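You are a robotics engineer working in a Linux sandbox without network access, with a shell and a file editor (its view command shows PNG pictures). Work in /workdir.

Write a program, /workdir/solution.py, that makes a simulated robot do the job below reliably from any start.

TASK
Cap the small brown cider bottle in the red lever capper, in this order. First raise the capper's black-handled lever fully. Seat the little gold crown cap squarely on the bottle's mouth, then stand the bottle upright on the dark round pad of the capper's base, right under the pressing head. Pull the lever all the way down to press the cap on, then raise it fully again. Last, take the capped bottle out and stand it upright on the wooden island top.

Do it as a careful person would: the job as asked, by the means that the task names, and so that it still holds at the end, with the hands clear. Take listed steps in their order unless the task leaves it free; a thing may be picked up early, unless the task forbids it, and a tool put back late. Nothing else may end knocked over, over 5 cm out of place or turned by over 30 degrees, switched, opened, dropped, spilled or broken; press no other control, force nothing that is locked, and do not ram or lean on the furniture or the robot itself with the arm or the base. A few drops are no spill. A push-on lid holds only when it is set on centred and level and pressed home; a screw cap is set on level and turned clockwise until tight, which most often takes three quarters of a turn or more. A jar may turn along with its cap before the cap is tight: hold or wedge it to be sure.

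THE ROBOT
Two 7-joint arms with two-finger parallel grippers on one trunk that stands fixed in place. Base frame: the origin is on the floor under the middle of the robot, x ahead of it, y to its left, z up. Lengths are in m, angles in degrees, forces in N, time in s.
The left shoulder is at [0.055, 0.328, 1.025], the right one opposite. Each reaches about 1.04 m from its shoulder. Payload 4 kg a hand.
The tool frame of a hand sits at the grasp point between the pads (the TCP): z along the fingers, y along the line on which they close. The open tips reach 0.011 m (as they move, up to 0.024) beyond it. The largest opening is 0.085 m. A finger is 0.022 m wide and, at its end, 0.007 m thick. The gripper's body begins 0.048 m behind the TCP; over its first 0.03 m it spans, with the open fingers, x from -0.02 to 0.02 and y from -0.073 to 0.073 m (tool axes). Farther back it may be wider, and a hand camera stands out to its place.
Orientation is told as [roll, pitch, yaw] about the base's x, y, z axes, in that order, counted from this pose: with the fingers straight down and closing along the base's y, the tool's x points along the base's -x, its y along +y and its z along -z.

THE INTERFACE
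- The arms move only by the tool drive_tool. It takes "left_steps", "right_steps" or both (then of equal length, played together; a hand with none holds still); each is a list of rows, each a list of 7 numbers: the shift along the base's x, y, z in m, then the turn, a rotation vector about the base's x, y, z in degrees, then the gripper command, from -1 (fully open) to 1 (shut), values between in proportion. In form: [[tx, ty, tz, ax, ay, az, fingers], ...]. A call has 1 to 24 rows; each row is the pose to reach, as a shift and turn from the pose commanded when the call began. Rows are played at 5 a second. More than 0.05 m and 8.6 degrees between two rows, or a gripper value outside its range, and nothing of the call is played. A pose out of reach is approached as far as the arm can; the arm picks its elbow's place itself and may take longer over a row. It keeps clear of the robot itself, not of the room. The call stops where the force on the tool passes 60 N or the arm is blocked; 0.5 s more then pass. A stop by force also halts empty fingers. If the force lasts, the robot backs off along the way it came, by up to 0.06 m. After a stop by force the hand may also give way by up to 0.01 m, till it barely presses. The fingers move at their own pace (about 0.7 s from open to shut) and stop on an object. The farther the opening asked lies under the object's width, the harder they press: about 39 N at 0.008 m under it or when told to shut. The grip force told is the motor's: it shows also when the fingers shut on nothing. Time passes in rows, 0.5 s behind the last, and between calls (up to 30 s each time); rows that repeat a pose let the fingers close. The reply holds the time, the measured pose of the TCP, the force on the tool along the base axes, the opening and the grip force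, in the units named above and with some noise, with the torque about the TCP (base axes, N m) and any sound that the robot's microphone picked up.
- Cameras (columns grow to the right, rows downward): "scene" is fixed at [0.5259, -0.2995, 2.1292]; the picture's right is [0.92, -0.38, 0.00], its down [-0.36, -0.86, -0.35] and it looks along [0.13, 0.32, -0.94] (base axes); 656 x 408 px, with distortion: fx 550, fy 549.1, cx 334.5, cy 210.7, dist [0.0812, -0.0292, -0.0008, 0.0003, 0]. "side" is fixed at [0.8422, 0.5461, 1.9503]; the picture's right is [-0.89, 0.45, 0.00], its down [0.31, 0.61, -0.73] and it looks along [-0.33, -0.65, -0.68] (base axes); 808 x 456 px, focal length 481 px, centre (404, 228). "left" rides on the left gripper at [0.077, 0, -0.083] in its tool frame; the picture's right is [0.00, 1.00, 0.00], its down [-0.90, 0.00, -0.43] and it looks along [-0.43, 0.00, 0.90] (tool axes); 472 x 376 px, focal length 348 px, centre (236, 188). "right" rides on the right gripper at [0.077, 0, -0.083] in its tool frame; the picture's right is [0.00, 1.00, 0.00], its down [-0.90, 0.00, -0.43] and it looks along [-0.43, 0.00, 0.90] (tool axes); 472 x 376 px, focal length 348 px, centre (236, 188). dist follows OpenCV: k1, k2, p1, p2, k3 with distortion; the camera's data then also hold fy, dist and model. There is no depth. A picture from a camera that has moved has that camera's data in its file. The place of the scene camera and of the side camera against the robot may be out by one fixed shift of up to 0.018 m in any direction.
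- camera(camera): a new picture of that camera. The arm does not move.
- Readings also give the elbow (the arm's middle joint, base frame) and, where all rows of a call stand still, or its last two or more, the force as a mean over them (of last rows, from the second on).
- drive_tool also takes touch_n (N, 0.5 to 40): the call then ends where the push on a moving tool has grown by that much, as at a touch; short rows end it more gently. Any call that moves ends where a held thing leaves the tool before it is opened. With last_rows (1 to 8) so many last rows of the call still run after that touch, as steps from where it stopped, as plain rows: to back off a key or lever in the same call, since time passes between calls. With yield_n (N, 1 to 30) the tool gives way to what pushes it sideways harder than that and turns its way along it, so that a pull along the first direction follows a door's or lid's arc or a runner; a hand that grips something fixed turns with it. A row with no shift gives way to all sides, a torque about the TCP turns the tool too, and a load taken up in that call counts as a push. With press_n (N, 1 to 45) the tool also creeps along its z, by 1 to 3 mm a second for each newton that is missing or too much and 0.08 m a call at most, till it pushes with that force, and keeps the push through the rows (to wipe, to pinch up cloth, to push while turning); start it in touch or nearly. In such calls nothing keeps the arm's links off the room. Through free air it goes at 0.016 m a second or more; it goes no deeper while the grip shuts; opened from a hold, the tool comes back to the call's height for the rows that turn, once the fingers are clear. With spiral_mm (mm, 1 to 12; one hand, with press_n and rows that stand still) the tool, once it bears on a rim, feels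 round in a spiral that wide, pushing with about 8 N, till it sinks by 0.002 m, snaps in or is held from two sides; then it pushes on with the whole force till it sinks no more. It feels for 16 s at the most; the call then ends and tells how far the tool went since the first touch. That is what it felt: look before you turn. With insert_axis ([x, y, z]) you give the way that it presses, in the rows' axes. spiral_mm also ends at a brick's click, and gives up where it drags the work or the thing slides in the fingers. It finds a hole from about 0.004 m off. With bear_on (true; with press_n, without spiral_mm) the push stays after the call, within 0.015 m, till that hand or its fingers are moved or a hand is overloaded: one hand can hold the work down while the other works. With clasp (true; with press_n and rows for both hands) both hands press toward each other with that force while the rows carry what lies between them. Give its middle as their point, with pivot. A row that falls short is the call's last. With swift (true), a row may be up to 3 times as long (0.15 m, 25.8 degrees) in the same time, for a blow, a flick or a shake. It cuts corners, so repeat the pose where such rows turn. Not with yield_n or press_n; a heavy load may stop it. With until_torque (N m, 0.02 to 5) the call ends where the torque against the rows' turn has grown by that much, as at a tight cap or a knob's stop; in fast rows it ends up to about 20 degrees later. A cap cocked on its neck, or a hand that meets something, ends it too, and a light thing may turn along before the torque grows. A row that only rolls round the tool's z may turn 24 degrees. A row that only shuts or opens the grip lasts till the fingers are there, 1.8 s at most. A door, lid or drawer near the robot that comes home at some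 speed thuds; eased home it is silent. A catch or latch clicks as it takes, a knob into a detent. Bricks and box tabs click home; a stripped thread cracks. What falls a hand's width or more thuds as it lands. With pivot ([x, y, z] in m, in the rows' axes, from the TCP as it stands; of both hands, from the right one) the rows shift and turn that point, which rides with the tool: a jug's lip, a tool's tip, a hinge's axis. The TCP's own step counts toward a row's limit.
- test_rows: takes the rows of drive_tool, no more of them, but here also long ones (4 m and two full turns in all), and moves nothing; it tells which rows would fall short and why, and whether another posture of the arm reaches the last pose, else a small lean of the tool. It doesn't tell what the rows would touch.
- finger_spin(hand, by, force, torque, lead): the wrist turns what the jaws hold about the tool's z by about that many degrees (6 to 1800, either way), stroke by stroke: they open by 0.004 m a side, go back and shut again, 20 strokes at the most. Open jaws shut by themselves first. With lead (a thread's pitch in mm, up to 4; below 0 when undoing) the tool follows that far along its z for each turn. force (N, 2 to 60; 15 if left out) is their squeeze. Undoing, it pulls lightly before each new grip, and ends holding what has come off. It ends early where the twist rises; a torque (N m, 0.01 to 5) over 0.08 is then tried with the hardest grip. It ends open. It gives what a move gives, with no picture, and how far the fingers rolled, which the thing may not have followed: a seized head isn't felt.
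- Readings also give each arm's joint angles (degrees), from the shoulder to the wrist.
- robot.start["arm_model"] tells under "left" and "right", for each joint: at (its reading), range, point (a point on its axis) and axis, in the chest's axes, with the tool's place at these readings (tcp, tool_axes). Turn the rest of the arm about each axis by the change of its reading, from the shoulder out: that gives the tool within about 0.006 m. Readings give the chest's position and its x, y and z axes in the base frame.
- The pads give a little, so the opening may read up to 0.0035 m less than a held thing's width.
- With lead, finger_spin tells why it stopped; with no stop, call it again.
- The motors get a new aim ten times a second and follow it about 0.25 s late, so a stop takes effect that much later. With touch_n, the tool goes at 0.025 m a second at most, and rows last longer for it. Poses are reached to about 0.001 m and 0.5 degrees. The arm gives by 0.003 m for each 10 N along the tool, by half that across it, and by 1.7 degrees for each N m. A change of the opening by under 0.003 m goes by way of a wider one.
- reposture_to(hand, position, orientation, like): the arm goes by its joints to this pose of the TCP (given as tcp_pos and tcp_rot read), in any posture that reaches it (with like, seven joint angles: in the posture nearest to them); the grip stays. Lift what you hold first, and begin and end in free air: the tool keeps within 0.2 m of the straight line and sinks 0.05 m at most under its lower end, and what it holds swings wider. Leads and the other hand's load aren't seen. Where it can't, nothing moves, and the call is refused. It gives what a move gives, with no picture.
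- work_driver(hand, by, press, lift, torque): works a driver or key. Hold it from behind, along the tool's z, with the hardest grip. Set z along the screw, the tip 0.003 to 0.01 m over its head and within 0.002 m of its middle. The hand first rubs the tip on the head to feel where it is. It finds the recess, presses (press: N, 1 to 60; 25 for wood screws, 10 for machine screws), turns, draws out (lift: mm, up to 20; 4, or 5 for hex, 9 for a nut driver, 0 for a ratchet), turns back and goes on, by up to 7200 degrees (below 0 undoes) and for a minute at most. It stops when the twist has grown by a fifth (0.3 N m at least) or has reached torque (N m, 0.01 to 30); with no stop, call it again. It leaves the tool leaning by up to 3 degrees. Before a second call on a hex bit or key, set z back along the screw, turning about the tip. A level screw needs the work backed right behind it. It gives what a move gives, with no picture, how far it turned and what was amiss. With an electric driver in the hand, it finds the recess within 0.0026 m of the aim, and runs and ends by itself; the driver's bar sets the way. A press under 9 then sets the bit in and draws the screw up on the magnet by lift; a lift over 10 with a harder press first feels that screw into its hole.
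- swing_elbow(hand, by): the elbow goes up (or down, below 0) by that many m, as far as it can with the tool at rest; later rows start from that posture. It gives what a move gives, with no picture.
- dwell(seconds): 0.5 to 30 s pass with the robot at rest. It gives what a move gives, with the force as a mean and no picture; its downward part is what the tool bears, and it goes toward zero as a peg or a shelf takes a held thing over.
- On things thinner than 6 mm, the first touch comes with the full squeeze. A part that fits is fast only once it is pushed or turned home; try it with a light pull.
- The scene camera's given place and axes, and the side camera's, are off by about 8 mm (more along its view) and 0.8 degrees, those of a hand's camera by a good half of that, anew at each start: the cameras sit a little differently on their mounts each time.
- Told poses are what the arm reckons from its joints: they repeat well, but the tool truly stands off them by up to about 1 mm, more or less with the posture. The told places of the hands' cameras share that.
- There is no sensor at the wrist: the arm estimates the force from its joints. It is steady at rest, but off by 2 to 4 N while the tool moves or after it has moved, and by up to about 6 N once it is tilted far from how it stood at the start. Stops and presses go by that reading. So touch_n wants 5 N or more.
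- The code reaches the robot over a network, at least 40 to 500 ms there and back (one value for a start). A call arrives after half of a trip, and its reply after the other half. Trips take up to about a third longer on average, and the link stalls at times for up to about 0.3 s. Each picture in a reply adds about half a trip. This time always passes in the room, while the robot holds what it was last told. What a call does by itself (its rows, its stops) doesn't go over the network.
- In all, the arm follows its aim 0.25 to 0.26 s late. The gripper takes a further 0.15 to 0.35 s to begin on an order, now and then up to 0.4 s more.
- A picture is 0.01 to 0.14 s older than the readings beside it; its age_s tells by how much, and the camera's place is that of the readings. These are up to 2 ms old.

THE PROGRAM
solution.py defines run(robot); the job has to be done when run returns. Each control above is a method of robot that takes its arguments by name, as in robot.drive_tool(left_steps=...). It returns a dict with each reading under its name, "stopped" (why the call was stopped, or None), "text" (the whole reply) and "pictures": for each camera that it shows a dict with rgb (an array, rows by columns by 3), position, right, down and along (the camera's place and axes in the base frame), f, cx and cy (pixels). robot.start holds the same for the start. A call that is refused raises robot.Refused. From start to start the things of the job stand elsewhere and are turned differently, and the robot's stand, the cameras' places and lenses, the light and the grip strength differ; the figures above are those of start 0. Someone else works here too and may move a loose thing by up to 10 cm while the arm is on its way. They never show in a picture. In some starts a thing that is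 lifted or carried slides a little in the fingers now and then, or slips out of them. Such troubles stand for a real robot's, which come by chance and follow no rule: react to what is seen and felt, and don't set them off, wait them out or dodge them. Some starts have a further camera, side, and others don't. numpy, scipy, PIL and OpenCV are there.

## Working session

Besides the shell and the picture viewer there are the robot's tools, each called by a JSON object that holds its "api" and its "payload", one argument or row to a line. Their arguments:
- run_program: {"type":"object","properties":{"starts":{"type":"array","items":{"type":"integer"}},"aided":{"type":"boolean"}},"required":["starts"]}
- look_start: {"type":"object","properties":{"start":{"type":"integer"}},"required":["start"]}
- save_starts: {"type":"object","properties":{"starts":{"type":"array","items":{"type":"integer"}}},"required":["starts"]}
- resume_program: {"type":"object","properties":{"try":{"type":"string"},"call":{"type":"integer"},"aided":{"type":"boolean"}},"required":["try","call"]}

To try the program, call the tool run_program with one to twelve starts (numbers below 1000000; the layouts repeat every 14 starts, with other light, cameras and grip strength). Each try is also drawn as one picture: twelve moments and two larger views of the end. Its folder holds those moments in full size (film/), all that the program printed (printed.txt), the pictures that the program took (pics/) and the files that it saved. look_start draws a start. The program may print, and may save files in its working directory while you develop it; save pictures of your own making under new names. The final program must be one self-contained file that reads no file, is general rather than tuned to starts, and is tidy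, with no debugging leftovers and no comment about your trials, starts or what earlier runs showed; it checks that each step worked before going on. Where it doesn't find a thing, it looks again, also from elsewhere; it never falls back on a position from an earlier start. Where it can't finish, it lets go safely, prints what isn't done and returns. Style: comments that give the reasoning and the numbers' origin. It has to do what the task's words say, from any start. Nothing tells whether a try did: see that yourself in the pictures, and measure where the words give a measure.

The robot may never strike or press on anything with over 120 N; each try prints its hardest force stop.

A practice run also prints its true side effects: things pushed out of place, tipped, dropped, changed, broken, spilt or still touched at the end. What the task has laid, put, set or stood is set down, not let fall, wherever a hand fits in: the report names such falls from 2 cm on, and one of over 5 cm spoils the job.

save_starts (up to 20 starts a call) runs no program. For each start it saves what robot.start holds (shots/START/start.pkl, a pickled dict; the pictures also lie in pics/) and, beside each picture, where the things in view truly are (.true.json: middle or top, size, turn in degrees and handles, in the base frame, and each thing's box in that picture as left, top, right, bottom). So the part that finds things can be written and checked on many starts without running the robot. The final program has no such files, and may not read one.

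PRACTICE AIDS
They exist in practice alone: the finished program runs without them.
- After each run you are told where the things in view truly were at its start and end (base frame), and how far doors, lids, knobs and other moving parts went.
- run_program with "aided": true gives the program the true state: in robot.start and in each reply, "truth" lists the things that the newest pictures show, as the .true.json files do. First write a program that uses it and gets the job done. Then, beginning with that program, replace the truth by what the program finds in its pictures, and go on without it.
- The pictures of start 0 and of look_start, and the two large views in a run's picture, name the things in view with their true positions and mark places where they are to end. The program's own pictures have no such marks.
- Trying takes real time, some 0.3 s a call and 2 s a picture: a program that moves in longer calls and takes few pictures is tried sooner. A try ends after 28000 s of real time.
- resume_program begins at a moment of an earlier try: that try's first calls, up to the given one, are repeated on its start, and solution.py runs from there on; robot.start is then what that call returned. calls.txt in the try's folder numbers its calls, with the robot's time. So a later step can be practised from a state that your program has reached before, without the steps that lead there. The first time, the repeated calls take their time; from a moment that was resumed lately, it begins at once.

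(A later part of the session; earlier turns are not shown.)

```bash
cd /workdir; for r in runs/00[2-8]_start0; do echo "== $r"; tail -n 14 $r/printed.txt | cut -c1-170; done | head -90
```

```text
== runs/002_start0
  File "solution.py", line 48, in run
    b.look('right',cap,[0.43,0,-0.9],0.16,[-1,0,0])
    ~~~~~~^^^^^^^^^^^^^^^^^^^^^^^^^^^^^^^^^^^^^^^^^
  File "solution.py", line 37, in look
    s.move(h,np.array(target)-along*dist-Q@CAM_P,Q); s.show(h,'look'); return s.pic(h)
    ~~~~~~^^^^^^^^^^^^^^^^^^^^^^^^^^^^^^^^^^^^^^^^^
  File "solution.py", line 25, in move
    p0,Q0=s.pose(h); Q=Q0 if Q is None else Q; p=np.array(p,float)
          ~~~~~~^^^
  File "solution.py", line 13, in pose
    def pose(s,h): return np.array(s.last[h+'_tcp_pos']),rot_of(s.last[h+'_tcp_rot'])
                                   ~~~~~~^^^^^^^^^^^^^^
KeyError: 'right_tcp_pos'
== runs/003_start0
right_width: 0.0851
right_gripper_force: 0.1
right_joint angles: [15.4, -20.2, 5.3, 103.8, -12.3, 37.5, 16.0]
right_elbow: [-0.0781, -0.3739, 1.4198]
chest position: [-0.0, 0.0001, 1.025]
chest axes: [[1.0, 0.0, 0.0], [0.0, 1.0, 0.0], [0.0, 0.0, 1.0]]
repo t 18.5 left [0.4797, 0.2195, 1.3002] [0.2, 59.9, 160.2] F [-0.4, -1.6, -1.4] T [-0.03, -0.14, 0.25] w 0.0851 0.0 J [14.4, -20.2, 4.7, 103.7, -12.9, 37.8, 16.7] el [-
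taken dict_keys(['stopped', 'text', 'taken', 'truth', 'pictures'])
view t 20.7 left [0.5653, 0.1814, 1.1558] [-0.1, 35.2, 159.8] F [-1.2, -0.6, 0.8] T [0.0, 0.03, 0.14] w 0.0851 0.0 J [13.7, 5.0, -0.8, 91.5, -4.2, 48.5, 7.5] el [0.097, 0
view t 25.1 left [0.5611, -0.0058, 0.9185] [0.2, 34.9, 150.2] F [-1.0, -0.6, -0.2] T [0.11, -0.03, 0.2] w 0.0851 0.1 J [34.4, 28.9, -1.0, 105.8, 18.0, 11.0, -21.9] el [0.
 t 27.2 left [0.5611, -0.005, 0.9183] [0.1, 34.8, 150.2] F [-0.7, -0.4, -0.8] T [-0.06, -0.1, 0.09] w 0.034 0.0 J [34.4, 28.9, -1.0, 105.8, 18.0, 11.1, -21.9] el [0.2312,
 t 29.2 left [0.5611, -0.005, 0.9183] [0.1, 34.8, 150.2] F [-0.2, -0.6, -0.6] T [-0.04, -0.03, 0.03] w 0.0 31.4 J [34.4, 28.9, -1.0, 105.8, 18.0, 11.1, -21.9] el [0.23, 0
view t 39.6 right [0.6242, -0.1149, 1.1334] [178.8, 75.2, -1.1] F [0.5, -1.2, -1.7] T [0.21, -0.17, 0.13] w 0.0851 0.0 J [21.4, 40.9, -23.9, 126.4, -32.6, -101.5, 22.2] e
view t 42.3 right [0.4835, -0.0083, 1.0425] [-179.5, 79.9, 55.4] F [1.8, -2.5, -1.4] T [0.32, 0.08, 0.51] w 0.0851 0.0 J [8.4, 50.6, -10.0, 141.4, 42.1, -103.7, 13.6] el 
== runs/004_start0
   TRUE crown cap [0.6, -0.03, 0.863] None 0 [0.86, 0.866]
   TRUE small cider bottle [0.606, 0.166, 0.98] None 0 [0.86, 1.1]
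 t 89.0 left [0.5512, 0.2453, 1.0909] [1.3, 75.0, 126.5] F [-0.1, -2.2, -0.5] T [-0.07, 0.09, 0.17] w 0.0851 0.0 J [-20.8, 22.0, 7.7, 119.0, -87.7, 76.1, 139.1] el [0.206
 t 90.3 left [0.5505, 0.2447, 0.9909] [0.8, 75.0, 126.0] F [0.2, -1.3, -1.1] T [-0.09, 0.12, 0.13] w 0.0851 0.1 J [-21.8, 35.8, 6.7, 124.0, -93.4, 76.9, 158.5] el [0.287,
bottle t 94.6 left [0.6034, 0.1691, 0.9659] [0.7, 74.8, 125.8] F [0.6, -1.5, -2.1] T [-0.24, 0.09, -0.02] w 0.0616 38.2 J [-11.3, 40.8, 2.1, 119.6, -106.3, 69.6, 159.9] e
lifted t 97.8 left [0.6037, 0.1695, 1.0005] [0.8, 74.8, 125.9] F [-0.5, -2.0, -6.8] T [-0.13, -0.01, 0.18] w 0.0616 38.1 J [-11.2, 35.8, 2.3, 118.9, -104.0, 68.1, 154.0] 
   TRUE bottle capper lever [0.77, -0.203, 1.324] -86.0 None None
   TRUE crown cap [0.6, -0.03, 0.863] None 0 [0.86, 0.866]
   TRUE small cider bottle [0.606, 0.166, 1.015] None 0 [0.895, 1.135]
down t 106.3 left [0.7677, -0.1069, 0.9849] [0.7, 74.7, 125.8] F [0.2, -1.5, -7.2] T [-0.25, -0.07, 0.16] w 0.0616 38.3 J [17.3, 53.3, -4.4, 79.0, -120.1, 38.1, 140.7] el
   TRUE bottle capper lever [0.77, -0.203, 1.324] -86.0 None None
   TRUE crown cap [0.6, -0.03, 0.863] None 0 [0.86, 0.866]
   TRUE small cider bottle [0.77, -0.112, 1.0] None 0 [0.88, 1.12]
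 t 113.6 left [0.5504, 0.2491, 1.0993] [0.5, 74.8, 125.8] F [0.7, -1.5, -2.0] T [-0.17, -0.16, -0.02] w 0.0851 0.1 J [-21.6, 20.9, 7.4, 118.2, -86.7, 76.1, 137.4] el [0.1
== runs/005_start0
   TRUE [('lever', [[0.769, -0.238, 1.425]], -87.4, None), ('n cap', [0.671, 0.021, 0.863], 0, [0.86, 0.866]), ('ottle', [0.765, -0.108, 1.0], 0, [0.88, 1.12])]
-8.0 t 150.7 right [0.7675, 0.0512, 1.1252] [89.0, -1.7, -61.9] F [0.6, -2.0, -2.2] T [0.36, -0.1, 0.36] w 0.0304 0.0 J [20, 41, -14, 94, -3, -43, 103] err [ 0.1  0.  -0.
   TRUE [('lever', [[0.769, -0.238, 1.425]], -87.4, None), ('n cap', [0.671, 0.021, 0.863], 0, [0.86, 0.866]), ('ottle', [0.765, -0.108, 1.0], 0, [0.88, 1.12])]
-9.5 t 152.4 right [0.767, 0.0501, 1.119] [88.6, -3.2, -62.0] F [-0.4, -2.0, -3.0] T [0.34, -0.48, 0.4] w 0.0304 0.1 J [20, 41, -13, 94, -3, -44, 104] err [-0.4 -0.1  0.2
   TRUE [('lever', [[0.769, -0.238, 1.425]], -87.4, None), ('n cap', [0.671, 0.021, 0.863], 0, [0.86, 0.866]), ('ottle', [0.765, -0.108, 1.0], 0, [0.88, 1.12])]
-11.0 t 154.2 right [0.7672, 0.0496, 1.1122] [87.8, -4.6, -61.9] F [0.9, -1.5, -1.5] T [0.35, 0.1, 0.41] w 0.0304 0.1 J [20, 41, -12, 94, -3, -43, 105] err [-0.2  0.6 -0.
   TRUE [('lever', [[0.769, -0.238, 1.425]], -87.4, None), ('n cap', [0.671, 0.021, 0.863], 0, [0.86, 0.866]), ('ottle', [0.765, -0.108, 1.0], 0, [0.88, 1.12])]
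-12.5 t 155.9 right [0.7678, 0.0481, 1.1059] [87.0, -5.8, -61.8] F [1.3, -0.9, -2.9] T [0.3, -0.17, 0.41] w 0.0304 0.1 J [21, 41, -12, 95, -3, -43, 106] err [ 0.4  0.4 -0
   TRUE [('lever', [[0.769, -0.238, 1.425]], -87.4, None), ('n cap', [0.671, 0.021, 0.863], 0, [0.86, 0.866]), ('ottle', [0.765, -0.108, 1.0], 0, [0.88, 1.12])]
-14.0 t 157.6 right [0.7673, 0.0465, 1.0997] [86.3, -7.0, -61.7] F [0.8, -1.4, -2.3] T [0.41, -0.13, 0.25] w 0.0304 0.0 J [21, 41, -11, 95, -3, -42, 106] err [-0.1  0.3 -
   TRUE [('lever', [[0.769, -0.238, 1.425]], -87.4, None), ('n cap', [0.671, 0.021, 0.863], 0, [0.86, 0.866]), ('ottle', [0.765, -0.108, 1.0], 0, [0.88, 1.12])]
-15.5 t 159.3 right [0.7674, 0.0446, 1.0935] [85.5, -8.4, -61.6] F [1.1, -0.8, -0.8] T [0.31, 0.07, 0.2] w 0.0304 0.2 J [21, 41, -10, 95, -3, -42, 107] err [0.  0.1 0.1]
   TRUE [('lever', [[0.769, -0.238, 1.425]], -87.4, None), ('n cap', [0.671, 0.021, 0.863], 0, [0.86, 0.866]), ('ottle', [0.765, -0.108, 1.0], 0, [0.88, 1.12])]
   TRUE [('lever', [[0.769, -0.238, 1.425]], -87.4, None), ('n cap', [0.671, 0.021, 0.863], 0, [0.86, 0.866]), ('ottle', [0.765, -0.108, 1.0], 0, [0.88, 1.12])]
== runs/006_start0
-2 t 123.0 right [0.768, 0.0525, 1.1554] [92.2, 3.8, -61.8] F [0.8, -2.5, 2.5] T [0.27, -0.1, 0.67] w 0.0308 2.1 J [19, 40, -15, 93, -3, -44, 98] err [ 0.6 -0.9  4.2]
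   TRUE [('lever', [[0.77, 0.07, 1.161]], 1.8, None), ('n cap', [0.77, -0.11, 1.122], 1, [1.119, 1.126]), ('ottle', [0.771, -0.11, 1.0], 0, [0.88, 1.12])]
-4 t 124.8 right [0.7681, 0.0522, 1.1538] [92.0, 2.0, -61.9] F [1.8, -0.3, 7.4] T [0.48, -0.1, 0.31] w 0.0315 4.1 J [20, 40, -14, 93, -3, -44, 99] err [ 0.7 -0.8 11.3]
   TRUE [('lever', [[0.77, 0.07, 1.159]], 2.1, None), ('n cap', [0.77, -0.11, 1.122], 1, [1.119, 1.126]), ('ottle', [0.771, -0.11, 1.0], 0, [0.88, 1.12])]
-6 t 126.5 right [0.7681, 0.0517, 1.1525] [91.7, 0.3, -62.2] F [0.6, -1.7, 13.4] T [0.54, -0.13, 0.29] w 0.0325 7.3 J [20, 40, -13, 93, -3, -44, 101] err [ 0.7 -0.5 18.6]
   TRUE [('lever', [[0.77, 0.07, 1.158]], 2.4, None), ('n cap', [0.77, -0.11, 1.122], 2, [1.118, 1.125]), ('ottle', [0.771, -0.11, 1.0], 0, [0.88, 1.12])]
-8 t 128.2 right [0.7684, 0.0513, 1.151] [91.2, -1.2, -62.0] F [2.3, 0.0, 18.6] T [0.75, 0.03, 0.39] w 0.0329 9.8 J [20, 39, -13, 93, -3, -43, 101] err [ 1.   0.1 25.7]
   TRUE [('lever', [[0.77, 0.07, 1.156]], 2.7, None), ('n cap', [0.77, -0.11, 1.121], 2, [1.118, 1.125]), ('ottle', [0.771, -0.11, 1.0], 0, [0.88, 1.12])]
-10 t 130.0 right [0.7688, 0.051, 1.1494] [91.2, -3.1, -62.2] F [3.7, 1.4, 25.2] T [0.43, 0.13, 0.43] w 0.0336 12.5 J [21, 39, -12, 93, -3, -44, 103] err [ 1.4  1.2 32.7]
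   TRUE [('lever', [[0.77, 0.07, 1.155]], 3.1, None), ('n cap', [0.77, -0.111, 1.121], 3, [1.117, 1.125]), ('ottle', [0.771, -0.11, 1.0], 0, [0.88, 1.12])]
STOP stopped in row 4 (right hand): the arm was blocked (hand on something outside); the commanded pose is now the measured one
-12 t 132.2 right [0.7687, 0.0501, 1.156] [91.5, -4.8, -61.9] F [-1.1, -1.5, 4.8] T [0.36, 0.03, 0.38] w 0.0312 3.4 J [21, 39, -12, 93, -2, -43, 104] err [0. 0. 0.]
   TRUE [('lever', [[0.77, 0.07, 1.16]], 2.0, None), ('n cap', [0.77, -0.11, 1.122], 1, [1.119, 1.126]), ('ottle', [0.771, -0.11, 1.0], 0, [0.88, 1.12])]
   TRUE [('lever', [[0.77, -0.185, 1.425]], -85.9, None), ('n cap', [0.77, -0.11, 1.123], 0, [1.12, 1.126]), ('ottle', [0.771, -0.11, 1.0], 0, [0.88, 1.12])]
== runs/007_start0
  File "solution.py", line 79, in run
    b.rows('right',[lever(piv,e) for e in np.linspace(0,90,24)[1:]]); extra(b); tr(b)
    ~~~~~~^^^^^^^^^^^^^^^^^^^^^^^^^^^^^^^^^^^^^^^^^^^^^^^^^^^^^^^^^^
  File "solution.py", line 30, in rows
    s.last=s.r.drive_tool(**{h+'_steps':rows},**kw)
           ~~~~~~~~~~~~~~^^^^^^^^^^^^^^^^^^^^^^^^^^
           ~~~~~~~~~~~~^^
Refused: row 1 steps farther than a row can; nothing moved
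```

```bash
cd /workdir; sed -n '60,100p' runs/008_start0/solution.py | cut -c1-200; cut -c1-150 runs/008_start0/printed.txt | tail -32; grep -c . runs/007_start0/printed.txt; grep -B1 -A1 "STOP\|press" runs/007_start0/printed.txt | cut -c1-150 | head -20
```

```text
def tr(b,names=('bottle capper lever','crown cap','small cider bottle'),c='scene'):
    b.pic(c)
    print('   TRUE',[(t['name'][-5:],t.get('handles',t['centre']),t.get('now',t.get('tilt')),t.get('foot_top_z')) for t in b.log[-1]['truth'] if t['name'] in names])
def now(b,name,key):
    for c in (None,'scene'):
        if c: b.pic(c)
        for t in b.log[-1]['truth']:
            if t['name']==name: return np.array(t[key])
def extra(b):
    known=('tcp_pos','tcp_rot','wrist_force','torque','width','gripper_force','joint angles','elbow','chest','t:')
    print('   |',[l for l in b.last['text'].split('\n') if not any(k in l.split(':')[0]+':' for k in known)])
def run(robot):
    b=Rb(robot); piv=np.array([0.77,-0.195,1.16]); b.g['right']=G(0.030)
    b.rows('right',[lever(piv,e) for e in np.arange(11,-6,-1)],touch_n=6); b.show('right','touch'); extra(b); tr(b)
    for f in (22,):
        try:
            b.last=robot.drive_tool(right_steps=[[0,0,0,0,0,0,G(0.030)]]*12,press_n=f,insert_axis=[0,0,-1]); b.show('right',f); extra(b); tr(b)
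        except robot.Refused as e: print('refused',e); break
    b.cmd['right']=b.pose('right')
    b.move('right',*lever(piv,0)); b.rows('right',[lever(piv,e) for e in np.linspace(0,90,24)[1:]]); extra(b); tr(b)
    b.grip('right',-1); p,Q=b.pose('right'); b.move('right',p-0.08*Q[:,2]); b.move('right',[0.6,-0.3,1.35])
    Q=tool(-55,15); c=np.array([0.77,-0.11,1.123])
    b.move('left',c-0.1*Q[:,2]+[0,0,0.012],Q,g=G(0.05)); b.pic('left'); b.move('left',c-0.014*Q[:,2]+[0,0,0.0105],v=0.01); b.pic('left')
    b.grip('left',1); b.show('left'); p=b.cmd['left'][0]; b.move('left',p+[0,0,0.012],v=0.002); b.show('left'); extra(b); tr(b,c='left')
STOP stopped in row 17 (right hand): the force on the tool changed by as much as was asked; the commanded pose now lies on the row's line, as far alon
touch t 119.3 right [0.768, 0.0521, 1.1559] [91.8, 1.9, -62.3] F [1.2, -3.5, -0.1] T [0.74, -0.17, 0.4] w 0.0308 1.0 J [20, 39, -14, 93, -4, -44, 100]
   | ["right joints allow a turn about the tool's z of: [360.0, -260.0]", "stopped in row 17 (right hand): the force on the tool changed by as much as
   TRUE [('lever', [[0.77, 0.07, 1.161]], 1.8, None), ('n cap', [0.77, -0.11, 1.122], 1, [1.119, 1.126]), ('ottle', [0.771, -0.11, 1.0], 0, [0.88, 1.1
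22 t 122.6 right [0.7688, 0.0525, 1.1491] [93.6, 2.2, -62.2] F [3.1, -2.3, 22.1] T [0.52, 0.02, 0.44] w 0.0333 11.3 J [20, 41, -14, 94, -3, -48, 99] e
   | ['left_mean force: [0.51, -2.24, -1.16]', 'right_mean force: [3.04, -2.16, 15.44]', "right joints allow a turn about the tool's z of: [360.0, -26
   TRUE [('lever', [[0.77, 0.07, 1.156]], 2.9, None), ('n cap', [0.77, -0.111, 1.121], 2, [1.117, 1.125]), ('ottle', [0.771, -0.11, 1.0], 0, [0.88, 1.
   | ["right joints allow a turn about the tool's z of: [340.0, -360.0]"]
   TRUE [('lever', [[0.77, -0.195, 1.425]], -88.0, None), ('n cap', [0.77, -0.11, 1.123], 0, [1.12, 1.126]), ('ottle', [0.771, -0.11, 1.0], 0, [0.88, 
 t 143.4 left [0.7623, -0.0978, 1.1366] [-0.3, 74.8, 124.6] F [0.6, -1.6, -0.9] T [-0.15, 0.05, 0.0] w 0.0308 38.8 J [18, 41, -3, 73, -96, 34, 110] er
 t 145.4 left [0.7625, -0.0981, 1.1488] [-0.3, 74.8, 124.6] F [0.1, -2.4, -1.4] T [-0.07, 0.08, 0.06] w 0.0308 38.7 J [18, 40, -2, 72, -94, 34, 107] e
   | ["left joints allow a turn about the tool's z of: [70.0, -280.0]"]
   TRUE [('lever', [[0.77, -0.195, 1.425]], -88.0, None), ('n cap', [0.77, -0.11, 1.135], 0, [1.132, 1.138]), ('ottle', [0.771, -0.11, 1.0], 0, [0.88,
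36
STOP stopped in row 17 (right hand): the force on the tool changed by as much as was asked; the commanded pose now lies on the row's line, as far alon
touch t 119.3 right [0.768, 0.0521, 1.1559] [91.8, 1.9, -62.3] F [1.2, -3.5, -0.1] T [0.74, -0.17, 0.4] w 0.0308 1.0 J [20, 39, -14, 93, -4, -44, 100]
```

```bash
cd /workdir; cat build.sh; wc -l sol/*; cat sol/a_head.py sol/b_see.py
```

```text
#!/bin/sh
cd /workdir; cat sol/a_head.py sol/b_see.py sol/c_find.py sol/d_arm.py sol/e_job.py > solution.py
[ "$1" = final ] || cat sol/z_dev.py $1 >> solution.py
python -c "import solution" && wc -l solution.py; rm -rf __pycache__
  115 sol/a_head.py
  278 sol/b_see.py
  136 sol/c_find.py
   66 sol/core.py
  216 sol/d_arm.py
  582 sol/e_job.py
   57 sol/motion.py
   66 sol/z_dev.py
 1516 total
"""Cap the cider bottle in the lever capper.

The right hand works the lever and carries the bottle; the left hand handles
the cap and watches.  Everything is measured with the two hand cameras, by
laying the known outline of a thing over the edges in a picture.  Every thing
is looked at again just before it is touched, and once more after each step.

Units are metres, and degrees unless a name or comment says radians.
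"""
import cv2
import numpy as np
from scipy.ndimage import gaussian_filter1d
from scipy.spatial.transform import Rotation

# Shapes, measured from pictures of the things.  Round things are given as
# (height over the foot, radius).
BOTTLE_HEIGHT = 0.240
BOTTLE_RADIUS = 0.0307
BOTTLE_PROFILE = [(0.040, BOTTLE_RADIUS), (0.129, BOTTLE_RADIUS), (0.1904, 0.0135), (0.228, 0.0118)]
BOTTLE_GRIP = 0.085  # about at its centre of mass; it can slide 33 mm before the pads meet its shoulder
LIP_RADIUS, BORE_RADIUS = 0.0136, 0.00865
CAP_RIM, CAP_TOP = (0.0, 0.01595), (0.006, 0.0127)
# The capper is measured from the table under the middle of its pad: "across"
# is the way of the lever's axle, "along" the way that the lowered lever points.
PAD_HEIGHT, PAD_RADIUS = 0.020, 0.0333
PLATE_MIDDLE, PLATE_HALF_LENGTH, PLATE_HALF_WIDTH = 0.0697, 0.189, 0.069
PIVOT_ALONG, PIVOT_HEIGHT = -0.085, 0.300
# The lever is slightly bent: (distance from the pivot, offset to its upper side).
ROD, ROD_RADIUS = [(0.110, -0.0027), (0.198, -0.0054)], 0.0074
HANDLE, HANDLE_RADIUS = [(0.2046, -0.0053), (0.3152, 0.0039)], 0.0115
LEVER_LOWEST, LEVER_HIGHEST = -8.0, 90.0  # its two stops, as angles over the level

# The robot, from its description.
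FULL_OPENING = 0.085
DOWNWARD = np.diag([-1.0, 1.0, -1.0])  # tool axes at roll = pitch = yaw = 0
UP = np.array([0.0, 0.0, 1.0])

# How an edge looks: weights of red, green and blue, for a value that is higher
# inside the outline than outside.  ANY takes a step of any colour.
LIGHT = np.array([1.0, 1.0, 1.0]) / 3
RED = np.array([0.5, -0.5, 0.0])
ANY = np.zeros(3)


class Setback(Exception):
    """A try at a step went wrong; another look and another try may mend it."""


class Trouble(Exception):
    """The job can't be finished."""


# ---------------------------------------------------------------- geometry

def unit(vectors):
    return vectors / (np.linalg.norm(vectors, axis=-1, keepdims=True) + 1e-12)


def turn(radians):
    """The rotation matrix of a rotation vector."""
    return Rotation.from_rotvec(radians).as_matrix()


def heading(azimuth):
    """The level unit vector(s) that many degrees to the left of the base's x."""
    angle = np.radians(azimuth)
    return np.stack([np.cos(angle), np.sin(angle), np.zeros_like(angle)], axis=-1)


def azimuth_of(vector):
    return np.degrees(np.arctan2(vector[1], vector[0]))


def level_distance(a, b):
    return np.linalg.norm(np.asarray(a)[..., :2] - np.asarray(b)[..., :2], axis=-1)


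def at_height(place, height):
    return np.array([place[0], place[1], height])


def upright(feet):
    """The poses of things that stand at these places without any lean."""
    return np.concatenate([feet, np.zeros(feet.shape[:-1] + (2,))], axis=-1)


def lean_of(pose):
    return np.degrees(np.arctan(np.hypot(pose[3], pose[4])))


def plate_gap(capper, places):
    """How far places lie outside the capper's plate; below 0 they are over it."""
    offsets = places[..., :3] - capper[:3]
    return np.maximum(np.abs(offsets @ heading(capper[3])) - PLATE_HALF_WIDTH,
                      np.abs(offsets @ heading(capper[3] + 90) - PLATE_MIDDLE) - PLATE_HALF_LENGTH)


def grounded(capper, places):
    """The places, brought down to what is under them: the plate or the table."""
    heights = capper[2] + PAD_HEIGHT * (plate_gap(capper, places) < 0)
    return np.concatenate([places[..., :2], heights[..., None]], axis=-1)


def edge_gap(edge, places):
    """How far places lie behind the island's front edge."""
    return (places[..., :3] - edge[:3]) @ heading(edge[3])


def grid(centre, spans, steps):
    """All parameter vectors within centre +- spans; a span of 0 keeps that one fixed."""
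    counts = np.round(np.divide(spans, steps)).astype(int)
    ticks = [np.arange(-count, count + 1) * step for count, step in zip(counts, np.broadcast_to(steps, len(counts)))]
    return centre + np.stack(np.meshgrid(*ticks, indexing="ij"), axis=-1).reshape(-1, len(counts))


# ---------------------------------------------------------------- outlines
# An outline function takes a stack of parameter vectors and the place of the
# eye.  It returns a list of edges (points, shade), which run anticlockwise
# round the thing as the eye sees it.  The bottle and the cap have the
# parameters x, y, z of the foot and the lean toward x and y in radians; the
# capper has x, y, z of the table under its pad, its yaw and the lever's angle.

def straight(start, end, count, shade):
    shares = (np.arange(count)[:, None] + 0.5) / count
    return start[..., None, :] + shares * (end - start)[..., None, :], shade


class RoundThing:
    """The edges that a body of revolution shows to an eye."""

    def __init__(self, foot, axis, eye):
        self.foot, self.axis = foot[..., None, :], unit(axis)[..., None, :]
        self.eye_height = np.sum((eye - self.foot) * self.axis, axis=-1, keepdims=True)
        outward = eye - self.foot - self.eye_height * self.axis
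        self.eye_distance = np.linalg.norm(outward, axis=-1, keepdims=True) + 1e-9
        self.front = outward / self.eye_distance
        self.side = np.cross(self.axis, self.front)

    @classmethod
    def standing(cls, pose, eye):
        lean = np.concatenate([pose[..., 3:5], np.ones_like(pose[..., :1])], axis=-1)
        return cls(pose[..., :3], lean, eye)

    def points(self, height, radius, angle):
        return self.foot + height * self.axis + radius * (np.cos(angle) * self.front + np.sin(angle) * self.side)

    def limb(self, low, high):
        """The angle from the front, in radians, at which the cone between two circles turns out of sight."""
        taper = (high[1] - low[1]) / (high[0] - low[0])
        return np.arccos(np.clip((low[1] + taper * (self.eye_height - low[0])) / self.eye_distance, -1, 1))

    def circle(self, height, radius, count, shade, half_angle=np.pi):
        return self.points(height, radius, half_angle * (2 * np.arange(count)[:, None] + 1 - count) / count), shade

    def flanks(self, low, high, count, shade):
        angle = self.limb(low, high)
        rising = np.linspace(low, high, count + 2)[1:-1]
        return [(self.points(rising[:, :1], rising[:, 1:], angle), shade),
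                (self.points(rising[::-1, :1], rising[::-1, 1:], -angle), shade)]


def finger_outline(mount, eye):
    """The fully open fingers in tool axes, as seen by a camera that sits off by a shift and a rotation vector.

    Each finger has a light strip on the side toward the camera, and a dark pad.
    """
    edges = []
    for side in (-1, 1):
        for start, end, count, shade in (
                ((11.0, 44.0, -25.4), (11.0, 44.0, 6.8), 16, -side * LIGHT),  # the strip's inner edge (mm)
                ((11.0, 49.1, -25.4), (11.0, 49.1, 6.8), 14, ANY),            # its outer edge
                ((11.0, 43.5, 7.83), (11.0, 48.1, 7.83), 8, ANY),             # its tip
                ((11.0, 45.0, -26.4), (11.0, 48.1, -26.4), 8, ANY),           # its rear end
                ((7.0, 42.5, 10.9), (-6.0, 42.5, 10.9), 8, ANY),              # the pad's front
                ((-10.94, 42.6, -24.4), (-10.94, 42.6, 0.8), 10, ANY)):       # the pad's far edge
            scale = np.array([1, side, 1]) / 1000
            edges.append(straight(start * scale, end * scale, count, shade))
    # Moving the camera looks the same as moving the fingers the other way.
    rotation = turn(mount[..., 3:])
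    return [((points - eye - mount[..., None, :3]) @ rotation + eye, shade) for points, shade in edges]


def front_edge_outline(edge, eye):
    """The island's front edge, from a point on it and its yaw: light wood behind, dark drawers before it."""
    along = 0.35 * heading(edge[..., 3] + 90)
    return [straight(edge[..., :3] + along, edge[..., :3] - along, 40, LIGHT)]


def pad_outline(capper, eye):
    return [RoundThing(capper[..., :3], UP, eye).circle(PAD_HEIGHT, PAD_RADIUS, 24, -RED)]


def pad_rim_outline(capper, eye):
    """The near half of the pad's rim, which shows round the foot of a bottle on it."""
    return [RoundThing(capper[..., :3], UP, eye).circle(PAD_HEIGHT, PAD_RADIUS, 24, -RED, 1.7)]


def plate_outline(capper, eye):
    middle = capper[..., :3] + PLATE_MIDDLE * heading(capper[..., 3] + 90)
    edges = pad_outline(capper, eye)
    sizes = (PLATE_HALF_WIDTH, PLATE_HALF_LENGTH)
    for quarter in range(4):
        outward = heading(capper[..., 3] + 90 * quarter)
        out, half = sizes[quarter % 2], sizes[1 - quarter % 2] - 0.008  # less the rounded corners
        # A far side ends at its bevelled top edge, 16 mm up.  A near side turns
        # from red to brown at 12 mm, where it begins to mirror the table.
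        near = np.sum((eye - middle) * outward, axis=-1, keepdims=True) > out
        side = middle + out * outward + np.where(near, 0.012, 0.016) * UP
        along = half * np.cross(UP, outward)
        edges.append(straight(side - along, side + along, 8 if quarter % 2 else 18, RED))
    return edges


def lever_frame(capper, angle):
    """The pivot, the way of the lever at that angle, and the way of its upper side."""
    along = heading(capper[..., 3] + 90)
    angle = np.radians(angle)[..., None]
    pivot = capper[..., :3] + PIVOT_ALONG * along + PIVOT_HEIGHT * UP
    return pivot, np.cos(angle) * along + np.sin(angle) * UP, np.cos(angle) * UP - np.sin(angle) * along


def lever_outline(capper, eye):
    pivot, outward, upper = lever_frame(capper, capper[..., 4])
    edges = []
    for ends, radius, shade in ((ROD, ROD_RADIUS, RED), (HANDLE, HANDLE_RADIUS, -LIGHT)):
        root, tip = (pivot + distance * outward + offset * upper for distance, offset in ends)
        length = ends[1][0] - ends[0][0]
        part = RoundThing(root, tip - root, eye)
        edges += part.flanks((0, radius), (length, radius), 14, shade)
    # The handle's two ends tell how far along it the eye is.
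    return edges + [part.circle(height, radius, 6, ANY, 0.7) for height in (0, length)]


def bottle_outline(pose, eye):
    bottle = RoundThing.standing(pose, eye)
    sections = zip(BOTTLE_PROFILE, BOTTLE_PROFILE[1:], (10, 12, 6))
    return [edge for low, high, count in sections for edge in bottle.flanks(low, high, count, -LIGHT)]


def mouth_outline(pose, eye):
    bottle = RoundThing.standing(pose, eye)
    return [bottle.circle(BOTTLE_HEIGHT, BORE_RADIUS, 32, -LIGHT), bottle.circle(BOTTLE_HEIGHT, LIP_RADIUS, 24, ANY)]


def cap_outline(pose, eye):
    cap = RoundThing.standing(pose, eye)
    return [cap.circle(*CAP_RIM, 24, ANY, cap.limb(CAP_RIM, CAP_TOP)), cap.circle(*CAP_TOP, 24, ANY)]


def confined(outline, pose, ways):
    """The outline of a thing that can leave `pose` only in certain ways.  Its parameters say how far in each."""
    return lambda amounts, eye: outline(pose + amounts @ ways, eye)


# ---------------------------------------------------------------- pictures

def sample(image, pixels):
    """The image's values at any array of pixel places (cv2.remap wants them as a block)."""
    flat = pixels.astype(np.float32).reshape(-1, 2)
    block = np.resize(flat, (-(-len(flat) // 1024), 1024, 2))
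    values = cv2.remap(image, block, None, cv2.INTER_LINEAR, borderMode=cv2.BORDER_REPLICATE)
    return values.reshape(block.size // 2, -1)[:len(flat)].reshape(pixels.shape[:-1] + image.shape[2:])


class View:
    """A picture with the place and axes (right, down, along) of its camera."""

    def __init__(self, picture, place, axes):
        self.rgb = picture["rgb"].astype(np.float32)
        self.focal = picture["f"]
        self.centre = np.array([picture["cx"], picture["cy"]]) - 0.5  # a pixel's middle has a whole number here
        self.place, self.axes = place, axes
        self.free = np.pad(np.ones(np.subtract(self.rgb.shape[:2], 4), np.float32), 2)

    def pixels(self, points):
        local = (points - self.place) @ self.axes
        return self.centre + self.focal * local[..., :2] / np.maximum(local[..., 2:], 1e-3)

    def pixel_size(self, outline, pose):
        """The width that a pixel covers at the outline's nearest point."""
        return min(np.linalg.norm(points - self.place, axis=-1).min() for points, _ in outline(pose, self.place)) / self.focal

    def spots(self, height, step):
        """The points of a level plane that lie under a grid of pixels, as far as an arm could reach."""
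        rows, columns = np.nonzero(self.free[::step, ::step])
        rays = np.column_stack([(step * np.column_stack([columns, rows]) - self.centre) / self.focal, np.ones(len(rows))])
        rays = rays @ self.axes.T
        rays = rays[rays[:, 2] < -0.05]
        points = self.place + rays * (height - self.place[2]) / rays[:, 2:]
        return points[(points[:, 0] > 0.35) & (points[:, 0] < 1.05) & (np.abs(points[:, 1]) < 0.8)]

    def hide(self, corners):
        """Leave out the part of the picture that a convex body covers."""
        cv2.fillConvexPoly(self.free, cv2.convexHull(self.pixels(corners).astype(np.int32)), 0)

    def hide_round(self, pose, circles):
        """The same for a round thing, given by some of its circles, with a margin of 2 mm."""
        thing = RoundThing.standing(pose, self.place)
        self.hide(np.vstack([thing.circle(height, radius + 0.002, 24, ANY)[0] for height, radius in circles]))

    def hide_bottle(self, pose):
        self.hide_round(pose, [(0, BOTTLE_RADIUS), BOTTLE_PROFILE[1], (BOTTLE_HEIGHT + CAP_TOP[0], CAP_RIM[1])])

    def colours(self, points):
        """Red, green and blue at these points, each as an array."""
        return np.moveaxis(sample(self.rgb, self.pixels(points)), -1, 0)

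    def shows(self, points):
        return sample(self.free, self.pixels(points)) > 0.99

    def trace(self, outline, candidates):
        """The outline's points as pixels, their inward normals, their shades, and which of them are in sight."""
        edges = outline(candidates, self.place)
        lines = [self.pixels(points) for points, _ in edges]
        pixels = np.concatenate(lines, axis=-2)
        tangents = unit(np.concatenate([np.gradient(line, axis=-2) for line in lines], axis=-2))
        shades = np.concatenate([np.tile(shade, (points.shape[-2], 1)) for points, shade in edges])
        return pixels, tangents[..., ::-1] * [1, -1], shades, sample(self.free, pixels) > 0.99

    def merits(self, outline, candidates, blur):
        """For each candidate, the share of its outline that runs along edges of the right shade.

        The logarithm of the brightness makes this independent of the light.
        Slopes along the outline count against it, so that clutter earns nothing.
        """
        smooth = cv2.GaussianBlur(np.log(self.rgb + 15), (0, 0), blur)
        slopes = [cv2.Sobel(smooth, -1, *order) * (blur / 8) for order in ((1, 0), (0, 1))]
        merits = []
        for part in np.array_split(candidates, 1 + len(candidates) // 2000):
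            pixels, normals, shades, shown = self.trace(outline, part)
            du, dv = (sample(slope, pixels) for slope in slopes)
            across = shaded(du * normals[..., :1] + dv * normals[..., 1:], shades)
            along = shaded(du * normals[..., 1:] - dv * normals[..., :1], shades)
            # A step of a tenth in brightness gives a slope of about 0.04.
            merits.append(np.mean(np.tanh((across - np.abs(along)) / 0.04) * shown, axis=1))
        return np.concatenate(merits)

    def nearest_edges(self, pixels, normals, shades, reach):
        """How many pixels along each normal the best edge within reach lies, and whether there is one."""
        steps = np.arange(-reach - 3, reach + 3.01, 0.5)
        lines = pixels + steps[:, None, None] * normals
        profiles = sum(sample(self.rgb, lines + side * normals[:, ::-1] * [-1, 1]) for side in (-1, 0, 1)) / 3
        strength = shaded(2 * gaussian_filter1d(profiles, 1.6, axis=0, order=1), shades)
        before, here, after, steps = strength[:-2], strength[1:-1], strength[2:], steps[1:-1, None]
        # 2.5 grey levels a pixel is well over the cameras' grain.
        peaks = (here >= before) & (here > after) & (here > 2.5) & (np.abs(steps) <= reach)
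        best = np.argmax(peaks * here * np.exp(-0.5 * (steps / reach) ** 2), axis=0), np.arange(len(pixels))
        curve = np.minimum(before[best] - 2 * here[best] + after[best], -1e-6)
        return steps[best[0], 0] + 0.25 * np.clip((before[best] - after[best]) / curve, -1, 1), peaks[best]


def shaded(slopes, shades):
    """Colour slopes as one number each: weighted by the shade, or their size for ANY."""
    return np.where(shades.any(axis=1), np.sum(slopes * shades, axis=-1), np.sqrt(np.mean(slopes ** 2, axis=-1)))


def best_places(view, outline, candidates, blur, count=1, apart=0.03):
    """The best candidates, at most `count` and with their places that far apart."""
    merits = view.merits(outline, candidates, blur)
    chosen = []
    while len(chosen) < count and len(candidates):
        chosen.append(candidates[merits.argmax()])
        others = level_distance(candidates, chosen[-1]) > apart
        candidates, merits = candidates[others], merits[others]
    return chosen


def fit(view, outline, guess, spreads, reach, slack):
    """Pull an outline onto the edges within `reach` pixels (robust least squares).

    `spreads` say how far each parameter may be from the guess; 0 fixes it.
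    Returns the parameters and their support: the share of the outline in sight
    that lies on an edge, to a pixel or to the `slack` (m) that its shape may be
    off by.  Less than 40 % in sight lowers the support.
    """
    guess, spreads = np.array(guess, float), np.array(spreads, float)
    nudges = 1e-3 * np.vstack([np.zeros(len(guess)), np.diag(spreads)])
    change = np.zeros(len(guess))  # counted in spreads
    for reach in np.geomspace(reach, 1.5, 8):
        pixels, normals, shades, shown = view.trace(outline, guess + change * spreads + nudges)
        offsets, found = view.nearest_edges(pixels[0], normals[0], shades, reach)
        rates = np.sum((pixels[1:] - pixels[0]) * normals[0], axis=-1) / 1e-3
        # Edges are good to 0.3 pixels; as the reach shrinks, far ones count less and less.
        weighted = rates * (found & shown[0]) / (0.3 ** 2 * (1 + (offsets / (0.15 * reach ** 2)) ** 2))
        change += np.linalg.solve(np.eye(len(guess)) + weighted @ rates.T, weighted @ offsets - change)
    result = guess + change * spreads
    tolerance = max(1, slack / view.pixel_size(outline, result))
    pixels, normals, shades, shown = view.trace(outline, result)
    offsets, found = view.nearest_edges(pixels, normals, shades, tolerance + 0.5)
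    on_edge = found & shown & (np.abs(offsets) < tolerance)
    return result, on_edge.sum() / max(shown.sum(), 0.4 * len(shown))
```

```bash
cd /workdir; cat sol/c_find.py
```

```text
# ---------------------------------------------------------------- finding things
# Each finder returns what it measured, or None.  Things in plain sight get a
# support of 0.7 to 1, and chance likenesses less than 0.55.

def best_fit(view, outline, guesses, spreads, reach=5, least=0.6, slack=0.0):
    fits = [fit(view, outline, guess, spreads, reach, slack) for guess in guesses]
    result, support = max(fits, key=lambda pair: pair[1], default=(None, 0))
    return result if support >= least else None


def nearby(view, outline, expected, span):
    """The best guess, in steps of two pixels, for a thing within `span` of where it is expected."""
    return best_places(view, outline, grid(expected, [span, span, 0, 0, 0], 2 * view.pixel_size(outline, expected)), 1.5)


def find_mount(view):
    """How the camera truly sits on the hand, from a view (in tool axes) of the open fingers."""
    mount = np.zeros(6)
    # The told place is off by about 5 mm each way; more than three times that is searched.
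    for span, step, blur in ((0.018, 0.0015, 3), (0.002, 0.0005, 1.5)):
        mount, = best_places(view, finger_outline, grid(mount, [span] * 3 + [0] * 3, step), blur)
    return best_fit(view, finger_outline, [mount], [0.006] * 6, least=0.75)


def find_capper(view, table=None):
    """First the dark pad on red, then the plate round it.  The plate's known size gives the table's height."""
    heights = np.arange(0.74, 0.99, 0.04) if table is None else [table]  # any kitchen worktop
    pads = np.vstack([view.spots(height + PAD_HEIGHT, 3) for height in heights]) - PAD_HEIGHT * UP
    guesses = []
    for pad in best_places(view, pad_outline, upright(pads), 2.5, count=3, apart=0.1):
        ray = pad[:3] + PAD_HEIGHT * UP - view.place
        rises = np.arange(-0.06, 0.061, 0.01) if table is None else [0.0]
        plates = [[*(pad[:3] + rise * ray / ray[2]), yaw, 0] for rise in rises for yaw in range(-180, 180, 2)]
        guesses += best_places(view, plate_outline, np.array(plates), 3)
    return best_fit(view, plate_outline, guesses, [0.01, 0.01, 0.02 if table is None else 0, 3, 0])


def check_capper(view, capper):
    guesses = nearby(view, plate_outline, capper, 0.009)
    return best_fit(view, plate_outline, guesses, [0.003, 0.003, 0, 0.5, 0], least=0.7)


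def check_pad_rim(view, capper):
    guesses = nearby(view, pad_rim_outline, capper, 0.015)
    return best_fit(view, pad_rim_outline, guesses, [0.003, 0.003, 0, 0, 0], slack=0.0006)


def find_lever(view, capper):
    """The capper with its lever's angle.  The lever also shows a small shift of the capper along its length.

    Its underside mirrors the table, so from afar only three of its four flanks are sharp.
    """
    level = np.r_[capper[:4], 0]
    ways = np.array([np.r_[heading(capper[3] + 90), 0, 0], [0, 0, 0, 0, 1]])
    outline = confined(lever_outline, level, ways)
    angles = np.arange(LEVER_LOWEST - 3, LEVER_HIGHEST + 3, 0.25)
    guesses = best_places(view, outline, np.column_stack([np.zeros(len(angles)), angles]), 1.5)
    found = best_fit(view, outline, guesses, [0.002, 2], reach=8, least=0.45, slack=0.002)
    return None if found is None else level + found @ ways


def find_front_edge(view, table):
    edges = grid(np.array([0.55, view.place[1] / 2, table, 0]), [0.25, 0, 0, 20], [0.004, 1, 1, 1])
    return best_fit(view, front_edge_outline, best_places(view, front_edge_outline, edges, 3), [0.01, 0, 0, 2], least=0.5)


def find_bottle(view, capper):
    feet = grounded(capper, view.spots(capper[2] + BOTTLE_HEIGHT / 2, 3))
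    guesses = best_places(view, bottle_outline, upright(feet), 2.5, count=4)
    return best_fit(view, bottle_outline, guesses, [0.01, 0.01, 0, 0, 0])


def check_bottle(view, bottle):
    """Glass mirrors the room near its rim, so the search lands some pixels inside; the long reach mends that."""
    guesses = [bottle] + nearby(view, bottle_outline, bottle, 0.012)
    return best_fit(view, bottle_outline, guesses, [0.005, 0.005, 0, 0, 0], reach=10, least=0.5, slack=0.0006)


def find_tilt(view, bottle, forward):
    """How a held bottle has tipped forward about its grip, as a change of its pose; flat pads allow no other tilt.

    Its place is fitted too, but from afar that is unsure by 15 mm.
    """
    ways = np.vstack([np.r_[-BOTTLE_GRIP * forward, forward[:2]], np.eye(5)[:3]])
    outline = confined(bottle_outline, bottle, ways)
    candidates = grid(np.zeros(4), [0.25, 0.009, 0.009, 0.012], [0.025, 0.003, 0.003, 0.004])
    guesses = [np.zeros(4)] + best_places(view, outline, candidates, 1.5)
    found = best_fit(view, outline, guesses, [0.1, 0.004, 0.004, 0.004], reach=4, least=0.62)
    return None if found is None else found[0] * ways[0]


def find_slide(view, bottle, forward):
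    """How a held bottle has slid along itself, as a change of its pose.

    The hand's own camera sees that by the width of the tapered shoulder: mostly
    to 2 mm, but mirrored light on the rim can make it seem up to 15 mm more.
    """
    sideways = np.cross(UP, forward)
    ways = np.array([np.r_[bottle[3:], 1, 0, 0], np.r_[sideways, 0, 0], np.r_[-BOTTLE_GRIP * sideways, sideways[:2]]])
    guesses = [[rise, 0, 0] for rise in sorted(np.arange(-0.04, 0.02, 0.008), key=abs)]
    found = best_fit(view, confined(bottle_outline, bottle, ways), guesses, [0.01, 0.001, 0.01], 10, 0.45, 0.0004)
    return None if found is None else found[0] * ways[0]


def check_mouth(view, bottle):
    guesses = nearby(view, mouth_outline, bottle, 0.015)
    found = best_fit(view, mouth_outline, guesses, [0.003, 0.003, 0.002, 0, 0], reach=3)
    return None if found is None else upright(at_height(found, bottle[2]))


def cap_coloured(view, poses):
    """Whether the top of a cap at each pose is gold, or white where it mirrors a lamp: not red, blue or black."""
    red, green, blue = view.colours(RoundThing.standing(poses, view.place).circle(CAP_TOP[0], 0.007, 8, ANY)[0])
    return np.all((green > 0.65 * red) & (red > 0.9 * blue) & (red > 0.3 * np.median(view.rgb[..., 0])), axis=-1)


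def find_cap(view, capper, wanted, least):
    """A cap on the table or the plate, at one of the places that `wanted` picks."""
    poses = upright(grounded(capper, view.spots(capper[2], 2)))
    guesses = best_places(view, cap_outline, poses[wanted(poses) & cap_coloured(view, poses)], 0.7, count=3)
    return best_fit(view, cap_outline, guesses, [0.003, 0.003, 0, 0, 0], 2, least)


def check_cap(view, cap, span=0.012, play=0.001):
    """`play` is how unsure its height is."""
    found = best_fit(view, cap_outline, nearby(view, cap_outline, cap, span), [0.003, 0.003, play, 0.1, 0.1], 3)
    return found if found is not None and cap_coloured(view, found) else None


def is_bare(view, spot):
    """Whether the table has no edge within 5 cm of a spot.  Grain and glare make steps of under a fifth per cm."""
    points = grid(spot, [0.05, 0.05, 0], 0.01).reshape(11, 11, 3)
    shades = np.log(view.colours(points) + 15)
    return view.shows(points).all() and all(np.abs(np.diff(shades, axis=axis)).max() < 0.3 for axis in (1, 2))
```

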